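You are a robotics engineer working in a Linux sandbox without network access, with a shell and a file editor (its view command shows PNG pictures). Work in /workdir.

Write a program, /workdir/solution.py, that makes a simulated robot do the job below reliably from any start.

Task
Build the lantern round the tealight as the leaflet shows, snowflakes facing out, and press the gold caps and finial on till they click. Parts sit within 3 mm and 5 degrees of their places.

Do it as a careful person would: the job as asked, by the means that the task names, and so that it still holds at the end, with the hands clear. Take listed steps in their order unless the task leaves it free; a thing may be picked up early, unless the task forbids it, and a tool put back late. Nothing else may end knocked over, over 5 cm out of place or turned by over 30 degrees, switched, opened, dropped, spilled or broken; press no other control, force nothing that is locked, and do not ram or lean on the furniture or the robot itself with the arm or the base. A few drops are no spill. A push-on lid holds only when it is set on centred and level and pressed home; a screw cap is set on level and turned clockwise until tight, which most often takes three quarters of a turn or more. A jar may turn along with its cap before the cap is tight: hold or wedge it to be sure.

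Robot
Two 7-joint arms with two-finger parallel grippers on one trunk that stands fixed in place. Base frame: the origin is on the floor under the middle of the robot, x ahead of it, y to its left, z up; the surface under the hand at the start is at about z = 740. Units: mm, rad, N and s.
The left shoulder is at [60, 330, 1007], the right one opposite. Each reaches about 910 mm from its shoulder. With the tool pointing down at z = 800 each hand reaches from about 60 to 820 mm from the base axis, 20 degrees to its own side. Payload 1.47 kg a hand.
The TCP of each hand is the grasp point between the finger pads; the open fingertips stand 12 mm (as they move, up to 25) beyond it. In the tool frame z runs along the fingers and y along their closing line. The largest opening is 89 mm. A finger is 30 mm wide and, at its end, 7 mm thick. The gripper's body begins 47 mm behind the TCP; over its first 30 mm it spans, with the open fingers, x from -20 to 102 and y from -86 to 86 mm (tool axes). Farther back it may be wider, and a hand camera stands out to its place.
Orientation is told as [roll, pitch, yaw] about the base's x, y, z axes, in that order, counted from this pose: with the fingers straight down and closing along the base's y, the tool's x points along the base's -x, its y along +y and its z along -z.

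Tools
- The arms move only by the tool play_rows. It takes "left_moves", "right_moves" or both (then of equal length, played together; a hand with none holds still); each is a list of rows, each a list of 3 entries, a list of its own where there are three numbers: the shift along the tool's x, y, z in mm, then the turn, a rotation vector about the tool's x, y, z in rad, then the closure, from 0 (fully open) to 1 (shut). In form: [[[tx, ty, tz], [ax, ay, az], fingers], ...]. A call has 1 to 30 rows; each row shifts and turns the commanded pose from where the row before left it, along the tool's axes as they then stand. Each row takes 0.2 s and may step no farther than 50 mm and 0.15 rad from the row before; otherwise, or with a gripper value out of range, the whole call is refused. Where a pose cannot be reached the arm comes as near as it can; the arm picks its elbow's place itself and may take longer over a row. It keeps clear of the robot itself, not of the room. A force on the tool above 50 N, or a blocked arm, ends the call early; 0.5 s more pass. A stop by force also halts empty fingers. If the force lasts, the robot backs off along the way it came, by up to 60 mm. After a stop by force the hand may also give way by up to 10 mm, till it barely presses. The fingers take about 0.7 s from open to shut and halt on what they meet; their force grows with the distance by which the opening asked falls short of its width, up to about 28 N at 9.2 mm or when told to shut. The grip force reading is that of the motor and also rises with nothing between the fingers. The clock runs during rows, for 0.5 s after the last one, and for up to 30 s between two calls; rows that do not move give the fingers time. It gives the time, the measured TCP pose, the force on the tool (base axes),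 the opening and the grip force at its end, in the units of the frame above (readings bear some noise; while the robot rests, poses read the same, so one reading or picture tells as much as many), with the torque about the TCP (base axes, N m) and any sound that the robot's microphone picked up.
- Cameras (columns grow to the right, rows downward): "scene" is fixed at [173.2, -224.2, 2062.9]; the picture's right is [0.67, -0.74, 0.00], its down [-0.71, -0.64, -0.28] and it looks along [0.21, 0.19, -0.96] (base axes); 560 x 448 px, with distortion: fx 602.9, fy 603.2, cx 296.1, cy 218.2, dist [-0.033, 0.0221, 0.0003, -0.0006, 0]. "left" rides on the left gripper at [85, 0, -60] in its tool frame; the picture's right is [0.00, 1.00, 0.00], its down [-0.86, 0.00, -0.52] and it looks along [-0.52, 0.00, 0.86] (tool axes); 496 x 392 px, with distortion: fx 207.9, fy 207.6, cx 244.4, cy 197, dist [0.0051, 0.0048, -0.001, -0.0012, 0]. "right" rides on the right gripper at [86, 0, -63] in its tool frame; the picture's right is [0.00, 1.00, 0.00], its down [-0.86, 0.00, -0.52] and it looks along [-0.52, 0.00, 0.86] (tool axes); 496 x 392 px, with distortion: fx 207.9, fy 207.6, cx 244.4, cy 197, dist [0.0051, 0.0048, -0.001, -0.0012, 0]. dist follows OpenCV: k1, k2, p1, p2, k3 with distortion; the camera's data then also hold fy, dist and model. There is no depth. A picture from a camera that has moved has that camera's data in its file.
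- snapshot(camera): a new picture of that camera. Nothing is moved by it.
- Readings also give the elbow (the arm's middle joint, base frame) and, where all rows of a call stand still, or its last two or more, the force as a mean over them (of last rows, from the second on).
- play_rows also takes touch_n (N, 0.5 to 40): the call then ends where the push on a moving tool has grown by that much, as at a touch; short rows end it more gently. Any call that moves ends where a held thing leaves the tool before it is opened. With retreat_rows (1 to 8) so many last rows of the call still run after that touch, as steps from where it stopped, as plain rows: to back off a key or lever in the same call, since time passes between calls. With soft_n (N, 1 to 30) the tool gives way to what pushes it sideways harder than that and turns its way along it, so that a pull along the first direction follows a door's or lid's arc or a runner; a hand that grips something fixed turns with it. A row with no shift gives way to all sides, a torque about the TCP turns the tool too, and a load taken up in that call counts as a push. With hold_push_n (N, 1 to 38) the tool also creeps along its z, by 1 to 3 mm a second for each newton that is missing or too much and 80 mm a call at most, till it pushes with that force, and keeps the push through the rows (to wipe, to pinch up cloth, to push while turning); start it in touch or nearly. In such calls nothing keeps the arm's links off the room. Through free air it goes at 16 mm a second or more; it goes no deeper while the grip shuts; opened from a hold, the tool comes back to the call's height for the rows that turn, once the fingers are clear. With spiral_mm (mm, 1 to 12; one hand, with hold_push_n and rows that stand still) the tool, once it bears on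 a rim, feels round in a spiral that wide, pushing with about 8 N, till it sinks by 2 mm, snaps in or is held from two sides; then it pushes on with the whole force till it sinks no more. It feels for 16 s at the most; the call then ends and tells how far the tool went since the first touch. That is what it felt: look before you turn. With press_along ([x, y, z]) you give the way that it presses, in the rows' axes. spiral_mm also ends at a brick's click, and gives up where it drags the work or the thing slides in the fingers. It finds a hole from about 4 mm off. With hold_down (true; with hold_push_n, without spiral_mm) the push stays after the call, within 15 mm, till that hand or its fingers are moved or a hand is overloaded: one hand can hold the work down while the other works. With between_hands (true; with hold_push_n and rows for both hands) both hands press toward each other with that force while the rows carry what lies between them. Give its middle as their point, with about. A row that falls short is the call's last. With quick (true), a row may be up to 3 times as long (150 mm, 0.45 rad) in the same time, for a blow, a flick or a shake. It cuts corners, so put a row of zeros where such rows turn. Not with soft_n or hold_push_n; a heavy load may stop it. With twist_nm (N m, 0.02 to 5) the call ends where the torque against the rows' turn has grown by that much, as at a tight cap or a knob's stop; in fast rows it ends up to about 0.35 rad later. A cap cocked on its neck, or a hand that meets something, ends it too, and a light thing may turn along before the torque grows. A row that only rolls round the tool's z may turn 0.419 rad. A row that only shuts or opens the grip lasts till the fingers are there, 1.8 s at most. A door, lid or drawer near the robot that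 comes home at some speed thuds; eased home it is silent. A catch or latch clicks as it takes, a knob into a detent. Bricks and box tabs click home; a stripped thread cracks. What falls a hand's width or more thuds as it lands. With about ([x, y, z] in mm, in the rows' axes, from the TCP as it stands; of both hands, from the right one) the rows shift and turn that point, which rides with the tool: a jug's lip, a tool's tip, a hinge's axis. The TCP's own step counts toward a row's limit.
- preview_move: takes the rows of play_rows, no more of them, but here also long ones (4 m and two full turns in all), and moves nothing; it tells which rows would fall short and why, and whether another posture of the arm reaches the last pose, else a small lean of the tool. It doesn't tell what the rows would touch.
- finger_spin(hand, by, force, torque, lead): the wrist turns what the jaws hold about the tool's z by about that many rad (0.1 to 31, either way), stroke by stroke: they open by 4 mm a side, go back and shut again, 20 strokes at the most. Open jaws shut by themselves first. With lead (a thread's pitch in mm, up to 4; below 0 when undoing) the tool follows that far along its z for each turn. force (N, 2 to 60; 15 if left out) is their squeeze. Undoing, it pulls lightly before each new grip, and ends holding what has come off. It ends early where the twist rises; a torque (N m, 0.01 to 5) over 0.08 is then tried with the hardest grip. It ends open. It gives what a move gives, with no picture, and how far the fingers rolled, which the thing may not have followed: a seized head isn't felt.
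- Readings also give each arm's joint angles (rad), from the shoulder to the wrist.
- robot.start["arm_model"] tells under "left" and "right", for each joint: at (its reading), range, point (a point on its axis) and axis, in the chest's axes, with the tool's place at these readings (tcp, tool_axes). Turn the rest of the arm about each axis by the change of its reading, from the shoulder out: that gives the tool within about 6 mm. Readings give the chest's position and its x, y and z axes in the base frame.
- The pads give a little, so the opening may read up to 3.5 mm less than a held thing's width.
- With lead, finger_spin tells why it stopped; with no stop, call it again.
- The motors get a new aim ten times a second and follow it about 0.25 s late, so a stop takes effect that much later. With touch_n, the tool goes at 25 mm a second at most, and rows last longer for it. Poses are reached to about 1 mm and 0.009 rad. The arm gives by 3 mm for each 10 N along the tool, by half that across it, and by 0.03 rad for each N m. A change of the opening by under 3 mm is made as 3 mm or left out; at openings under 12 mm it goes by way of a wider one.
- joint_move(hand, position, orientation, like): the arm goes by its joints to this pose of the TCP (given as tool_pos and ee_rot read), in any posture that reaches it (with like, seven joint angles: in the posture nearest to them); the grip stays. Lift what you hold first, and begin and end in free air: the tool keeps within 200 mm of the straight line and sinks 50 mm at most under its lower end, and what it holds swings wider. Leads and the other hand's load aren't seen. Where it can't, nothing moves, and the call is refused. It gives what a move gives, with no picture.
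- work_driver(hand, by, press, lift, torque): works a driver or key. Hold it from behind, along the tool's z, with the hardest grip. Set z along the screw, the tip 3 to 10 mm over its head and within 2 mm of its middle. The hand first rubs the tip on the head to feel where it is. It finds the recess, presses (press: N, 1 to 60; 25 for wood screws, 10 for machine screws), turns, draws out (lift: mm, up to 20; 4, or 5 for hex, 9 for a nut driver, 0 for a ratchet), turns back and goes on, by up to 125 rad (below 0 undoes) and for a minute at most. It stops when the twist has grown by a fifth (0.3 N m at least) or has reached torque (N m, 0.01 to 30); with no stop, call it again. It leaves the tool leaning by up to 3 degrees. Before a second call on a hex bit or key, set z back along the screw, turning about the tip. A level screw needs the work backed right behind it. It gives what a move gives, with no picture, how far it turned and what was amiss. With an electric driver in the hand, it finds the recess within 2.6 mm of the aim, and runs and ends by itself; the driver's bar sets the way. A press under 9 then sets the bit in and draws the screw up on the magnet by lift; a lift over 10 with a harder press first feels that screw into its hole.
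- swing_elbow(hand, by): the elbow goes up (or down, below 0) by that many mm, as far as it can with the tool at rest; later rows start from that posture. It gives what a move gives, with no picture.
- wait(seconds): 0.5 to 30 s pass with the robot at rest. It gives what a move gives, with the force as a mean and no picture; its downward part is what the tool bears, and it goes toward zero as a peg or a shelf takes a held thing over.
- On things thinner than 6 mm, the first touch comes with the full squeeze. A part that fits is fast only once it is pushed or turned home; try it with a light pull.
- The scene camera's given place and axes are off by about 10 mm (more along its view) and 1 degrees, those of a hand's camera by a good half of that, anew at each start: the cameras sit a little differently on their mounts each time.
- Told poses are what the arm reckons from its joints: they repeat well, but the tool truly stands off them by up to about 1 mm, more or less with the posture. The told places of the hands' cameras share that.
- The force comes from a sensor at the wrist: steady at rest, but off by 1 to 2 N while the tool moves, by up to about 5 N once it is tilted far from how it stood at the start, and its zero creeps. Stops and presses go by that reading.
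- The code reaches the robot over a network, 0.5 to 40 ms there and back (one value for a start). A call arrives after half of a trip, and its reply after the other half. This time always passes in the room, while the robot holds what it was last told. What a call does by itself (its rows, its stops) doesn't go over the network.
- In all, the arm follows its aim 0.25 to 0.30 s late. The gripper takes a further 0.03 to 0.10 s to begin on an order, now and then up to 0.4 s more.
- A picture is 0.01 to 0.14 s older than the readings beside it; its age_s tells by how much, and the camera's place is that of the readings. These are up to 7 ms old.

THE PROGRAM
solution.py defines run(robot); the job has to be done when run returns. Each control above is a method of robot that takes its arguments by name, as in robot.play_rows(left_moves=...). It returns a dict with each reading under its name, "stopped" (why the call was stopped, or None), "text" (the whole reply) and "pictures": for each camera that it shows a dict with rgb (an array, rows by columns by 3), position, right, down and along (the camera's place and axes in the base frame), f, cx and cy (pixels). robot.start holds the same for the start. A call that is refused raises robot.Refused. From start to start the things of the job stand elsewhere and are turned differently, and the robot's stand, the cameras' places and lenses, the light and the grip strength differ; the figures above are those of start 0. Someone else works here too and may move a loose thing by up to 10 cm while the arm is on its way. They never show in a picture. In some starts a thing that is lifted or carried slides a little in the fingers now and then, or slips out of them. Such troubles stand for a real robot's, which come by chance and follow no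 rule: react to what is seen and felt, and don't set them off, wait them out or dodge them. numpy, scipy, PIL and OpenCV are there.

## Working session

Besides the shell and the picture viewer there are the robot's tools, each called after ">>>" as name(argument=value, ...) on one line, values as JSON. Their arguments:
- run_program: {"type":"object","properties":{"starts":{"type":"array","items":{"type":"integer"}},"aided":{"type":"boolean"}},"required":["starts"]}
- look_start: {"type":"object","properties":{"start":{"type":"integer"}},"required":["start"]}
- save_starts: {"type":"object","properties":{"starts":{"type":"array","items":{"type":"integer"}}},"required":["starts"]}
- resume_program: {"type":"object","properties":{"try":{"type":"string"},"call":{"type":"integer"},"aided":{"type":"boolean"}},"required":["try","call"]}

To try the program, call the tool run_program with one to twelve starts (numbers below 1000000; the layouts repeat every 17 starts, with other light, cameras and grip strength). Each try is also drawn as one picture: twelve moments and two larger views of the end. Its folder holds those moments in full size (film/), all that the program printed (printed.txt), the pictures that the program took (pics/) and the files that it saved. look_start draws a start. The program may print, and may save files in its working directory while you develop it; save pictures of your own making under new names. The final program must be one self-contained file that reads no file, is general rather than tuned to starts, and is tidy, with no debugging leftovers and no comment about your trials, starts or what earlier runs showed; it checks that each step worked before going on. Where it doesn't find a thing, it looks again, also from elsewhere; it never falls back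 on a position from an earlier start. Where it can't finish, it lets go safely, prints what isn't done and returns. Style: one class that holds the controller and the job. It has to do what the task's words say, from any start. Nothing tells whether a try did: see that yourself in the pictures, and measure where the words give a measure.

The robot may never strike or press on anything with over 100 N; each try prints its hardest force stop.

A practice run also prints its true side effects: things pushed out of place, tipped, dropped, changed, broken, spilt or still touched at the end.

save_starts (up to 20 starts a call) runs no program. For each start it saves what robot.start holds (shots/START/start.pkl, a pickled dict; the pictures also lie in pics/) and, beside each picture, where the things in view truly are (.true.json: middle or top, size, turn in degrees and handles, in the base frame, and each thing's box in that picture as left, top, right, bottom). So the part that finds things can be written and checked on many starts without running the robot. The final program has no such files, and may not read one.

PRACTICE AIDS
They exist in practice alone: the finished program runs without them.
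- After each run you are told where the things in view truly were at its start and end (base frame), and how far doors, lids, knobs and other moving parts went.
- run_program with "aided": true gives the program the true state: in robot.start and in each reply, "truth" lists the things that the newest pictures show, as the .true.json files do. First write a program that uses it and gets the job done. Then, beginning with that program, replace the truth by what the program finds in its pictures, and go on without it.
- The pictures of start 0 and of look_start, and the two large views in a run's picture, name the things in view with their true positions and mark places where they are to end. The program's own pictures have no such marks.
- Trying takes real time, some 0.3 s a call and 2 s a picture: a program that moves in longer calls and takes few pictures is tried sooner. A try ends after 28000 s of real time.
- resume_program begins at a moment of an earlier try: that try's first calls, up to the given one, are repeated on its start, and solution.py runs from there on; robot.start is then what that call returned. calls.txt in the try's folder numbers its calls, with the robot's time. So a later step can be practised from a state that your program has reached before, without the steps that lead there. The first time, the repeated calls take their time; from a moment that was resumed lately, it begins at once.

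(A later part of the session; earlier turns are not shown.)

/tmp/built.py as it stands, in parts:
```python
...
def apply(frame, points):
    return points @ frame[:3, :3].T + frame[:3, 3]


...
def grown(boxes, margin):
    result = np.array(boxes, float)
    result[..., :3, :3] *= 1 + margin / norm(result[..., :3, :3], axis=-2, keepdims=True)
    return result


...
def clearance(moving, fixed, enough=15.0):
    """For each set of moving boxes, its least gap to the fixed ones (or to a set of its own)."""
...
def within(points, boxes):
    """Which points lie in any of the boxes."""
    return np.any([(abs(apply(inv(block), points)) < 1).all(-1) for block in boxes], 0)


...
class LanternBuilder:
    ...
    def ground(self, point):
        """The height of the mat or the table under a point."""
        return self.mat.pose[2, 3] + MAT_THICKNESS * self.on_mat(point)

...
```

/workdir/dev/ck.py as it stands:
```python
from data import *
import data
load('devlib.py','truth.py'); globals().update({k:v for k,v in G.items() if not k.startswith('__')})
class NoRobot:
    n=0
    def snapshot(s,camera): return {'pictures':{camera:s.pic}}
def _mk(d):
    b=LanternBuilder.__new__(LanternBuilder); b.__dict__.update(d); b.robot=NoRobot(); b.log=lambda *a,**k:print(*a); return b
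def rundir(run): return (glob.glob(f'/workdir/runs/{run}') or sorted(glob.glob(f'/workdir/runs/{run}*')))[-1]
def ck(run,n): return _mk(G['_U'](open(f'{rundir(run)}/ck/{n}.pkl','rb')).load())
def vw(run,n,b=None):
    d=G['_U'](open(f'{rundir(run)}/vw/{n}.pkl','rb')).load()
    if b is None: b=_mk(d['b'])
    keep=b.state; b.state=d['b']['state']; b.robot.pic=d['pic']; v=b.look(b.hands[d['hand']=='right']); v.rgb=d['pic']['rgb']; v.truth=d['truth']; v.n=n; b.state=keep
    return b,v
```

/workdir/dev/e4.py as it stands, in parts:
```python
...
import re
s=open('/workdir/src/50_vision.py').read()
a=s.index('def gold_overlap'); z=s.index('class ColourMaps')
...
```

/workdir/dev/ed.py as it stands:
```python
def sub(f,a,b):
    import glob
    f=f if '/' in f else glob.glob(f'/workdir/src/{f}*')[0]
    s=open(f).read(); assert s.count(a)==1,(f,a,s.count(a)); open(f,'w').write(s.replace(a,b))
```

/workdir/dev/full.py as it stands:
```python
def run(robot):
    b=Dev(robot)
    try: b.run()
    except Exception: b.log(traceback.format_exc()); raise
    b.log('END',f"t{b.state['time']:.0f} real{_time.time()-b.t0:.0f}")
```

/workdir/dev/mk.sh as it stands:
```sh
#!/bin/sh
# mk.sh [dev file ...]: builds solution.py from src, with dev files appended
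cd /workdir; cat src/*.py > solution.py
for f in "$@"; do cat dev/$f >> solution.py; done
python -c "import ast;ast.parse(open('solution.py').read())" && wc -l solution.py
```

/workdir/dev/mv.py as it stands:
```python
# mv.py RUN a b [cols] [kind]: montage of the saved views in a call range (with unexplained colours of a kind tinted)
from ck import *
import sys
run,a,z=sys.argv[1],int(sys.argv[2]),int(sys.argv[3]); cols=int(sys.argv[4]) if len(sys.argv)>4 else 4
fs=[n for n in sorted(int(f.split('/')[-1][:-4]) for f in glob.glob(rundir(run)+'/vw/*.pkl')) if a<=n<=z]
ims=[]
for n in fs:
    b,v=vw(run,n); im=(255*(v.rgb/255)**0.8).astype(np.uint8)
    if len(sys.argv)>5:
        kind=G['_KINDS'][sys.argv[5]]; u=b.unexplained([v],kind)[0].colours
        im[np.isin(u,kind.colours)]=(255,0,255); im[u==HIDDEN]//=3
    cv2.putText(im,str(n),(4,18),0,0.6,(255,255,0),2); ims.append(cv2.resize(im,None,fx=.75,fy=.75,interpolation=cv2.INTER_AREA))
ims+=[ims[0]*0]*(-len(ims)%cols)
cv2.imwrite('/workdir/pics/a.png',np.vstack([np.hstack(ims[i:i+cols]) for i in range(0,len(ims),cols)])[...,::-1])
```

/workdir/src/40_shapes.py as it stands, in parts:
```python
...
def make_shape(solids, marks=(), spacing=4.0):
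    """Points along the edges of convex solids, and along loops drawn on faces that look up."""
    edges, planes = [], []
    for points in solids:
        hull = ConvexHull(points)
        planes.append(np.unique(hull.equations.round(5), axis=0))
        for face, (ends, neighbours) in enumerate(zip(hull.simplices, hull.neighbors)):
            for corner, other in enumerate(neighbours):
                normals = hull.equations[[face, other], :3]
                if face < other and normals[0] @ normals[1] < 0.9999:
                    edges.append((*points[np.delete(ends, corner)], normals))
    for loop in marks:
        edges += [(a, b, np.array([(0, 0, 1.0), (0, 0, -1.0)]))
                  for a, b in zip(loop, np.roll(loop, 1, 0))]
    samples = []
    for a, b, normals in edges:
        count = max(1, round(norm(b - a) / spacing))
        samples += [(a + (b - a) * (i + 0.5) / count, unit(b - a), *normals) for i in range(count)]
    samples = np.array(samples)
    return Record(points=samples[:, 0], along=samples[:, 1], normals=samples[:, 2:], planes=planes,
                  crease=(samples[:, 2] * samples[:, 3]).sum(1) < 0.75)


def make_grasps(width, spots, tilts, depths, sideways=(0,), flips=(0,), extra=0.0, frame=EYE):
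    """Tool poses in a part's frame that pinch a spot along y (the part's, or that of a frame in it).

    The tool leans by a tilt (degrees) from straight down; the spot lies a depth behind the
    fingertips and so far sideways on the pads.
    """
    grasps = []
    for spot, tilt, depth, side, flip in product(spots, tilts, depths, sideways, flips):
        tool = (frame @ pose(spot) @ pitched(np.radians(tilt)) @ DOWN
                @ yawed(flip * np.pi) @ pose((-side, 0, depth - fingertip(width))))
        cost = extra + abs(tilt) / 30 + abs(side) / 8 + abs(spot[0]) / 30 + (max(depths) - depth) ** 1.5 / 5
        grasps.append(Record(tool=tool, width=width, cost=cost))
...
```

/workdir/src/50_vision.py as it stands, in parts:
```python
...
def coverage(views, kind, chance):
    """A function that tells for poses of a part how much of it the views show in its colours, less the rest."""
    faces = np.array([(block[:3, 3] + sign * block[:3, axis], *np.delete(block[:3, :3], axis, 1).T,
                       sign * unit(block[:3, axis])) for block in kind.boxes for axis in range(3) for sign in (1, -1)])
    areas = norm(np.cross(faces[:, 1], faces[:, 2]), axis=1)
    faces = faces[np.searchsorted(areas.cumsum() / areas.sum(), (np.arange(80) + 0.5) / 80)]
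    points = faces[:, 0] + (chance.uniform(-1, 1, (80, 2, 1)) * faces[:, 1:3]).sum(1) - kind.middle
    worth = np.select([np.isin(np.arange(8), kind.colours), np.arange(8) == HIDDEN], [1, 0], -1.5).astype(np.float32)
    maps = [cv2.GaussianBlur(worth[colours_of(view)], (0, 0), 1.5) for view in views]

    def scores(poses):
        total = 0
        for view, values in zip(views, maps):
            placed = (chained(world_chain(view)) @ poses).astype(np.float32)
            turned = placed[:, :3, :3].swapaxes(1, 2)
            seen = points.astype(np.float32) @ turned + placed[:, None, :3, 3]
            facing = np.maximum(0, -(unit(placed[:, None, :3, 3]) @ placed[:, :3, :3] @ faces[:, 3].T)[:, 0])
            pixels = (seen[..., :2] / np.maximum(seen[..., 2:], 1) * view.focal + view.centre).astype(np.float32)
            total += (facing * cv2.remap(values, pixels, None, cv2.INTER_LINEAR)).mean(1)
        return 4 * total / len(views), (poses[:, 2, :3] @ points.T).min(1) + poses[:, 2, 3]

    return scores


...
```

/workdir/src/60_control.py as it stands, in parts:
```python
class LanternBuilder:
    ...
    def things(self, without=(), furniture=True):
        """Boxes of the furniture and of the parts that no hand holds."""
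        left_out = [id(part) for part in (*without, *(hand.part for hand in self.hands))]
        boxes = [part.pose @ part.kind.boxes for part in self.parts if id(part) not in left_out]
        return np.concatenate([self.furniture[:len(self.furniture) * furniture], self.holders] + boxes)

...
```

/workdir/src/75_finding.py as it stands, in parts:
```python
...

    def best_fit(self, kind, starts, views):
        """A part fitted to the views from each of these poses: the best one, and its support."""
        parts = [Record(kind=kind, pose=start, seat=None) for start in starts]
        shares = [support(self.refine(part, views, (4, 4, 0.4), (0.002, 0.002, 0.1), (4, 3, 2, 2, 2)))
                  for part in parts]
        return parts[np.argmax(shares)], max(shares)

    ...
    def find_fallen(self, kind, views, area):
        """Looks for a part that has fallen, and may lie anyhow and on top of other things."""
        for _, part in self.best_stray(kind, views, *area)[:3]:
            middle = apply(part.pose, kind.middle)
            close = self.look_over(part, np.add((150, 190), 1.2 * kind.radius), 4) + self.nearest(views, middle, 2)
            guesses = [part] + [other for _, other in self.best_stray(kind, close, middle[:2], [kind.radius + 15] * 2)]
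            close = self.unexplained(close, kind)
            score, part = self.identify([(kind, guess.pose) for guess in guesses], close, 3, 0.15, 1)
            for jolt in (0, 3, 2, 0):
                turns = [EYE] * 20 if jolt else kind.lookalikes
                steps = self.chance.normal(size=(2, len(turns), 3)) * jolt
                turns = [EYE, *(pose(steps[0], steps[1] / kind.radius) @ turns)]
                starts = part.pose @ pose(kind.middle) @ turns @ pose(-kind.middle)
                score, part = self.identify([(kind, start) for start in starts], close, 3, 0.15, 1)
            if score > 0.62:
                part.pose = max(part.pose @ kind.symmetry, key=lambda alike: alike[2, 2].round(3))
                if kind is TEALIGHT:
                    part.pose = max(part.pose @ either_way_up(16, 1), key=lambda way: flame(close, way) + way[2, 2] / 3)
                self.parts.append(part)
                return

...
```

```bash
cd /workdir/dev && (F=-v python fall.py 026_start4 654:roof 676:roof ) 2>&1 | sed 's/array//g' | cut -c1-1300; awk '$1==671' ../runs/026_start4/log.txt | cut -c1-100; python mv.py 026_start4 656 671 4 roof
```

```text
== 654:roof 18s [] roo131/-172:0.51
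   [ 612.  -116.8  889.4] roo1/-75:0.37;   [ 612.7 -117.5  891. ] roo1/-86:0.38;   [ 612.7 -117.8  891.7] roo2/-86:0.39;   at seat roof 0.3678832116788321 [-0.6  3.   3. ] [0.38, 0.39]
   [ 661.9 -212.2  778.1] roo16/27:0.50 roo16/27:0.50;   [ 665.3 -217.6  780.5] roo16/-45:0.41 roo17/-44:0.40;   [ 665.4 -217.3  780.5] roo16/-47:0.41 roo20/51:0.30;   [ 665.4 -218.5  779.7] roo135/180:0.47 roo135/180:0.46;   [ 664.  -223.5  779.3] roo133/-175:0.48 roo132/-175:0.47;   [ 663.2 -224.1  776.7] roo131/-173:0.50 roo131/-172:0.49;   [ 663.2 -223.9  775.2] roo131/-172:0.51 roo131/-172:0.51;
== 676:roof 18s [] roo91/-8:0.49
   [ 612.7 -118.5  888.1] roo0/-130:0.23;   [ 612.6 -118.8  893. ] roo0/-108:0.28;   [ 610.8 -118.7  893.5] roo1/-14:0.29;   at seat roof 0.23096446700507614 [0.2 1.1 1.6] [0.28, 0.29]
   [ 672.9 -207.8  779. ] roo17/35:0.45 roo17/34:0.45;   [ 671.  -217.8  774.9] roo5/-69:0.41 roo5/-69:0.41;   [ 669.9 -207.9  783. ] roo16/42:0.45 roo6/34:0.40;   [ 673.6 -207.1  787.1] roo98/-5:0.51 roo98/-5:0.50;   [ 677.  -210.   792.7] roo96/-4:0.52 roo96/-6:0.51;   [ 679.4 -211.3  791.3] roo93/-9:0.55 roo98/-6:0.54;   [ 679.5 -213.3  788.9] roo91/-8:0.49 roo91/-8:0.49;
671 identify [ 653.9 -215.1  769.3] roo128/176:0.78 roo17/-44:0.47 roo21/-5:0.43 roo14/-25:0.42 roo2
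671 identify [ 653.9 -215.1  769.3] roo128/176:0.79 roo21/50:0.32
671 identify [ 653.9 -215.1  769.3] roo128/176:0.78 roo128/176:0.78 roo128/176:0.78 roo148/-149:0.48
671 identify [ 654.3 -215.4  769.9] roo126/176:0.84 roo128/176:0.79 roo128/176:0.79 roo128/176:0.78 
671 identify [ 654.3 -215.4  769.9] roo126/176:0.84 roo126/176:0.84 roo126/176:0.84 roo126/176:0.84 
671 identify [ 654.1 -215.4  770.1] roo126/176:0.84 roo126/176:0.84 roo126/176:0.84 roo147/-148:0.46
671 nudge right 4.50 [ 654.1 -215.4  770.1] [65.  0.  0.] [ 0.   0.6 -0.8]
```

View /workdir/pics/a.png

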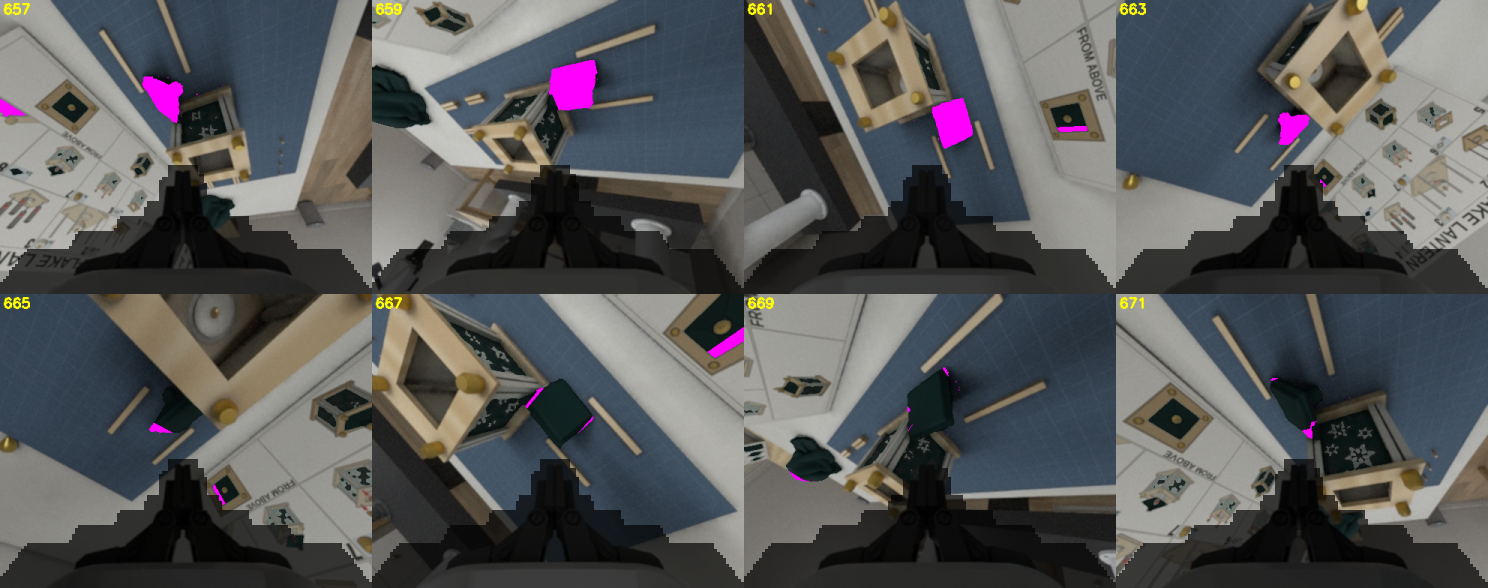

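```bash
cd /workdir/dev && cat > /tmp/e3.py <<'E'
import sys; sys.path.insert(0,'/workdir/dev')
from ed import sub
sub('40','''    edges, planes = [], []
''','''    edges, planes, faces = [], [], []
''')
sub('40','''        for face, (ends, neighbours)''','''        faces.append(np.concatenate([points[hull.simplices], hull.equations[:, None, :3]], 1))
        for face, (ends, neighbours)''')
sub('40','''normals=samples[:, 2:], planes=planes,
                  crease=(samples[:, 2] * samples[:, 3]).sum(1) < 0.75)
''','''normals=samples[:, 2:], planes=planes,
                  crease=(samples[:, 2] * samples[:, 3]).sum(1) < 0.75, faces=np.concatenate(faces))


def surface(kind, count, chance):
    """Points spread over the outside of a part, and the normals there."""
    faces = kind.shape.faces
    areas = norm(np.cross(faces[:, 1] - faces[:, 0], faces[:, 2] - faces[:, 0]), axis=1)
    faces = chance.choice(faces, 10 * count, p=areas / areas.sum())
    points, normals = (chance.dirichlet((1, 1, 1), len(faces))[..., None] * faces[:, :3]).sum(1), faces[:, 3]
    bare = within(points, grown(kind.boxes, 2))
    for planes in kind.shape.planes:
        bare &= ((points + 0.1 * normals) @ planes[:, :3].T + planes[:, 3] > 0).any(1)
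    return points[bare][:count], normals[bare][:count]
''')
s=open('/workdir/src/50_vision.py').read()
a=s.index("    faces = np.array([(block[:3, 3] + sign"); b=s.index("    worth = np.select(")
s=s[:a]+'''    points, normals = surface(kind, 120, chance)
    points -= kind.middle
'''+s[b:]
s=s.replace("@ faces[:, 3].T)[:, 0])","@ normals.T)[:, 0])")
open('/workdir/src/50_vision.py','w').write(s)
sub('75','''            if score > 0.62:
                part.pose = max(''','''            if score > 0.62 and self.resting(part):
                part.pose = max(''')
sub('75','''    def best_fit(self''','''    def resting(self, part):
        """Whether a part would stay as it is: against another thing, or with its middle over its foot."""
        points, middle = apply(part.pose, part.kind.shape.points), apply(part.pose, part.kind.middle)
        foot = np.float32(points[points[:, 2] < self.ground(points) + 4, :2])
        if len(foot) and cv2.pointPolygonTest(cv2.convexHull(foot), middle[:2].tolist(), True) > -5:
            return True
        others = np.concatenate([self.things(furniture=False), self.clutter[:len(foot)]])
        return clearance((part.pose @ part.kind.boxes)[None], others)[0] < 5

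    def best_fit(self''')
E
python /tmp/e3.py; (python fall.py 026_start4 654:roof 676:roof 734:roof 426:cap 477:cap; F=-w python fall.py 026_start0 250:panel; python fall.py 026_start7 221:panel 432:cap 508:cap) 2>&1 | sed 's/array//g' | cut -c1-200
```

```text
== 654:roof 24s [(([ 654.1, -215.4,  770.1]), ([-0.8,  0.1, -0.6]), ([ 0.6, -0. , -0.8]), False)] roo126/176:0.84
== 676:roof 23s [(([ 663.9, -212.9,  769.7]), ([-0.8,  0.1, -0.6]), ([-0.2, -1. ,  0. ]), False)] roo128/171:0.81
== 734:roof 23s [(([ 668.4, -205. ,  769.5]), ([-0.8,  0.3, -0.6]), ([-0.3, -0.9, -0. ]), False)] roo126/162:0.81
== 426:cap 2s [(([ 719.3, -229.8,  755.2]), ([ 0., -0.,  1.]), ([0.1, 1. , 0. ]), False)] cap1/-6:0.87
== 477:cap 1s [(([ 657.1, -166. ,  879.8]), ([ 0., -0.,  1.]), ([ 1., -0., -0.]), False)] cap0/40:0.53
Traceback (most recent call last):
  File "/workdir/dev/fall.py", line 21, in <module>
    t=time.time(); k=len(b.parts); b.search_views(kind,V,b.area(None if '-w' in F else spot))
                                   ~~~~~~~~~~~~~~^^^^^^^^^^^^^^^^^^^^^^^^^^^^^^^^^^^^^^^^^^^^
  File "/tmp/built.py", line 1409, in search_views
    self.find_fallen(kind, views, area)
    ~~~~~~~~~~~~~~~~^^^^^^^^^^^^^^^^^^^
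  File "/tmp/built.py", line 1301, in find_fallen
    if score > 0.62 and self.resting(part):
                        ~~~~~~~~~~~~^^^^^^
  File "/tmp/built.py", line 1174, in resting
    others = np.concatenate([self.things(furniture=False), self.clutter[:len(foot)]])
ValueError: all the input s must have same number of dimensions, but the  at index 0 has 3 dimension(s) and the  at index 1 has 1 dimension(s)
Traceback (most recent call last):
  File "/workdir/dev/fall.py", line 21, in <module>
    t=time.time(); k=len(b.parts); b.search_views(kind,V,b.area(None if '-w' in F else spot))
                                   ~~~~~~~~~~~~~~^^^^^^^^^^^^^^^^^^^^^^^^^^^^^^^^^^^^^^^^^^^^
  File "/tmp/built.py", line 1409, in search_views
    self.find_fallen(kind, views, area)
    ~~~~~~~~~~~~~~~~^^^^^^^^^^^^^^^^^^^
  File "/tmp/built.py", line 1301, in find_fallen
    if score > 0.62 and self.resting(part):
                        ~~~~~~~~~~~~^^^^^^
  File "/tmp/built.py", line 1174, in resting
    others = np.concatenate([self.things(furniture=False), self.clutter[:len(foot)]])
ValueError: all the input s must have same number of dimensions, but the  at index 0 has 3 dimension(s) and the  at index 1 has 1 dimension(s)
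```

```bash
cd /workdir/dev && (python fall.py 025_start12 118:post 218:post 307:panel 327:panel 403:panel 472:panel; python fall.py 025_start5 91:tealight; python fall.py 026_start0 154:post; python fall.py 026_start4 139:post 250:panel 268:panel 377:frame) 2>&1 | sed 's/array//g' | cut -c1-200
```

```text
== 118:post 18s [(([535.4,  57.4, 756.7]), ([ 0.2,  1. , -0. ]), ([-1. ,  0.2, -0. ]), False)] pos90/80:0.94
== 218:post 16s [(([469.4, -39. , 756.6]), ([ 0.9, -0.5,  0. ]), ([-0.5, -0.9, -0. ]), False)] pos90/149:1.04
== 307:panel 0s [(([656. , -18.8, 813.8]), ([0., 0., 1.]), ([ 1.,  0., -0.]), True)] pan0/62:0.73
Traceback (most recent call last):
  File "/workdir/dev/fall.py", line 21, in <module>
    t=time.time(); k=len(b.parts); b.search_views(kind,V,b.area(None if '-w' in F else spot))
                                   ~~~~~~~~~~~~~~^^^^^^^^^^^^^^^^^^^^^^^^^^^^^^^^^^^^^^^^^^^^
  File "/tmp/built.py", line 1409, in search_views
    self.find_fallen(kind, views, area)
    ~~~~~~~~~~~~~~~~^^^^^^^^^^^^^^^^^^^
  File "/tmp/built.py", line 1301, in find_fallen
    if score > 0.62 and self.resting(part):
                        ~~~~~~~~~~~~^^^^^^
  File "/tmp/built.py", line 1174, in resting
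    others = np.concatenate([self.things(furniture=False), self.clutter[:len(foot)]])
ValueError: all the input s must have same number of dimensions, but the  at index 0 has 3 dimension(s) and the  at index 1 has 1 dimension(s)
Traceback (most recent call last):
  File "/workdir/dev/fall.py", line 21, in <module>
    t=time.time(); k=len(b.parts); b.search_views(kind,V,b.area(None if '-w' in F else spot))
                                   ~~~~~~~~~~~~~~^^^^^^^^^^^^^^^^^^^^^^^^^^^^^^^^^^^^^^^^^^^^
  File "/tmp/built.py", line 1409, in search_views
    self.find_fallen(kind, views, area)
    ~~~~~~~~~~~~~~~~^^^^^^^^^^^^^^^^^^^
  File "/tmp/built.py", line 1301, in find_fallen
    if score > 0.62 and self.resting(part):
                        ~~~~~~~~~~~~^^^^^^
  File "/tmp/built.py", line 1174, in resting
    others = np.concatenate([self.things(furniture=False), self.clutter[:len(foot)]])
ValueError: all the input s must have same number of dimensions, but the  at index 0 has 3 dimension(s) and the  at index 1 has 1 dimension(s)
== 154:post 1s [(([405.1, 170.1, 798.2]), ([-0., -0.,  1.]), ([-0.1,  1. ,  0. ]), False)] pos0/-28:0.34
== 139:post 1s [(([439.1, 159.8, 797.5]), ([-0.,  0.,  1.]), ([ 0.1,  1. , -0. ]), False)] pos0/-5:0.40
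== 250:panel 0s [(([ 657.4, -120.2,  813.5]), ([ 0., -0.,  1.]), ([ 1., -0., -0.]), True)] pan0/-148:0.80
Traceback (most recent call last):
  File "/workdir/dev/fall.py", line 21, in <module>
    t=time.time(); k=len(b.parts); b.search_views(kind,V,b.area(None if '-w' in F else spot))
                                   ~~~~~~~~~~~~~~^^^^^^^^^^^^^^^^^^^^^^^^^^^^^^^^^^^^^^^^^^^^
  File "/tmp/built.py", line 1409, in search_views
    self.find_fallen(kind, views, area)
    ~~~~~~~~~~~~~~~~^^^^^^^^^^^^^^^^^^^
  File "/tmp/built.py", line 1301, in find_fallen
    if score > 0.62 and self.resting(part):
                        ~~~~~~~~~~~~^^^^^^
  File "/tmp/built.py", line 1174, in resting
    others = np.concatenate([self.things(furniture=False), self.clutter[:len(foot)]])
ValueError: all the input s must have same number of dimensions, but the  at index 0 has 3 dimension(s) and the  at index 1 has 1 dimension(s)
```

```bash
cd /workdir/dev && cat > /tmp/e4.py <<'E'
import sys; sys.path.insert(0,'/workdir/dev')
from ed import sub
sub('75','''        others = np.concatenate([self.things(furniture=False), self.clutter[:len(foot)]])
        return clearance((part.pose @ part.kind.boxes)[None], others)[0] < 5
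''','''        props = [*self.things(furniture=False), *(self.clutter if len(foot) else ())]
        return clearance((part.pose @ part.kind.boxes)[None], np.array(props))[0] < 5
''')
E
python /tmp/e4.py; (F=-w python fall.py 026_start0 250:panel; python fall.py 026_start7 221:panel 432:cap 508:cap;  python fall.py 026_start4 268:panel 377:frame) 2>&1 | sed 's/array//g' | cut -c1-200 > /tmp/o1 & (python fall.py 025_start12 327:panel 403:panel 472:panel; python fall.py 025_start5 91:tealight) 2>&1 | sed 's/array//g' | cut -c1-200; wait; cat /tmp/o1
```

```text
== 327:panel 14s [(([608.9,  32.5, 780.3]), ([ 0., -1., -0.]), ([-0.4, -0. , -0.9]), False)] pan90/-88:1.01
== 403:panel 21s [(([702. ,  82.1, 781.4]), ([1. , 0.2, 0. ]), ([-0.2,  0.8, -0.6]), False)] pan90/12:0.91
== 472:panel 24s [(([686.9, 152.1, 764.7]), ([-1., -0.,  0.]), ([0., 0., 1.]), False)] pan90/0:1.01
== 91:tealight 10s [(([533.5, -53.5, 776.8]), ([-0.2,  0.1,  1. ]), ([-0.7,  0.7, -0.2]), False)] tea13/142:0.87
== 250:panel 36s [] pan84/19:0.62
== 221:panel 22s [(([ 688.2, -132. ,  805.4]), ([0. , 1. , 0.3]), ([ 1. ,  0. , -0.2]), False)] pan106/-93:0.97
== 432:cap 3s [(([ 488. , -184.4,  757.2]), ([-0.4, -0.9,  0. ]), ([ 0.9, -0.4, -0. ]), False), (([ 596.5, -162.3,  755.1]), ([ 0.5,  0.8, -0. ]), ([-0.8,  0.5,  0. ]), False)] cap91/57:0.74
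== 508:cap 2s [(([ 489.7, -184.7,  756.7]), ([-0.4, -0.9,  0. ]), ([ 0.9, -0.4, -0. ]), False), (([ 483.1, -229.3,  754.9]), ([-1., -0.,  0.]), ([ 0., -1., -0.]), False)] cap89/-180:0.87
== 268:panel 15s [(([609.1, -73.4, 814.4]), ([-0., -0.,  1.]), ([0., 1., 0.]), False)] pan180/25:0.73
== 377:frame 17s [(([ 629.1, -152.5,  867.6]), ([0., 0., 1.]), ([ 1.,  0., -0.]), False)] cro1/85:0.84
```

```bash
cd /workdir && cp src/*.py bak/d/ && (cd dev && python plan.py 9 2>&1 | tail -1 | cut -c1-200) && sh dev/mk.sh devlib.py full.py
```

```text
9 teaR7 posR1 posR1 posR0 posR1 panL10* handover panR2 panL6 panL7* croR2 capR4 pR10 capR3 pR0 capR3 pR0 capR9 pR0 rooR0 finR8 pR0 t548 cpu30
2150 solution.py
```

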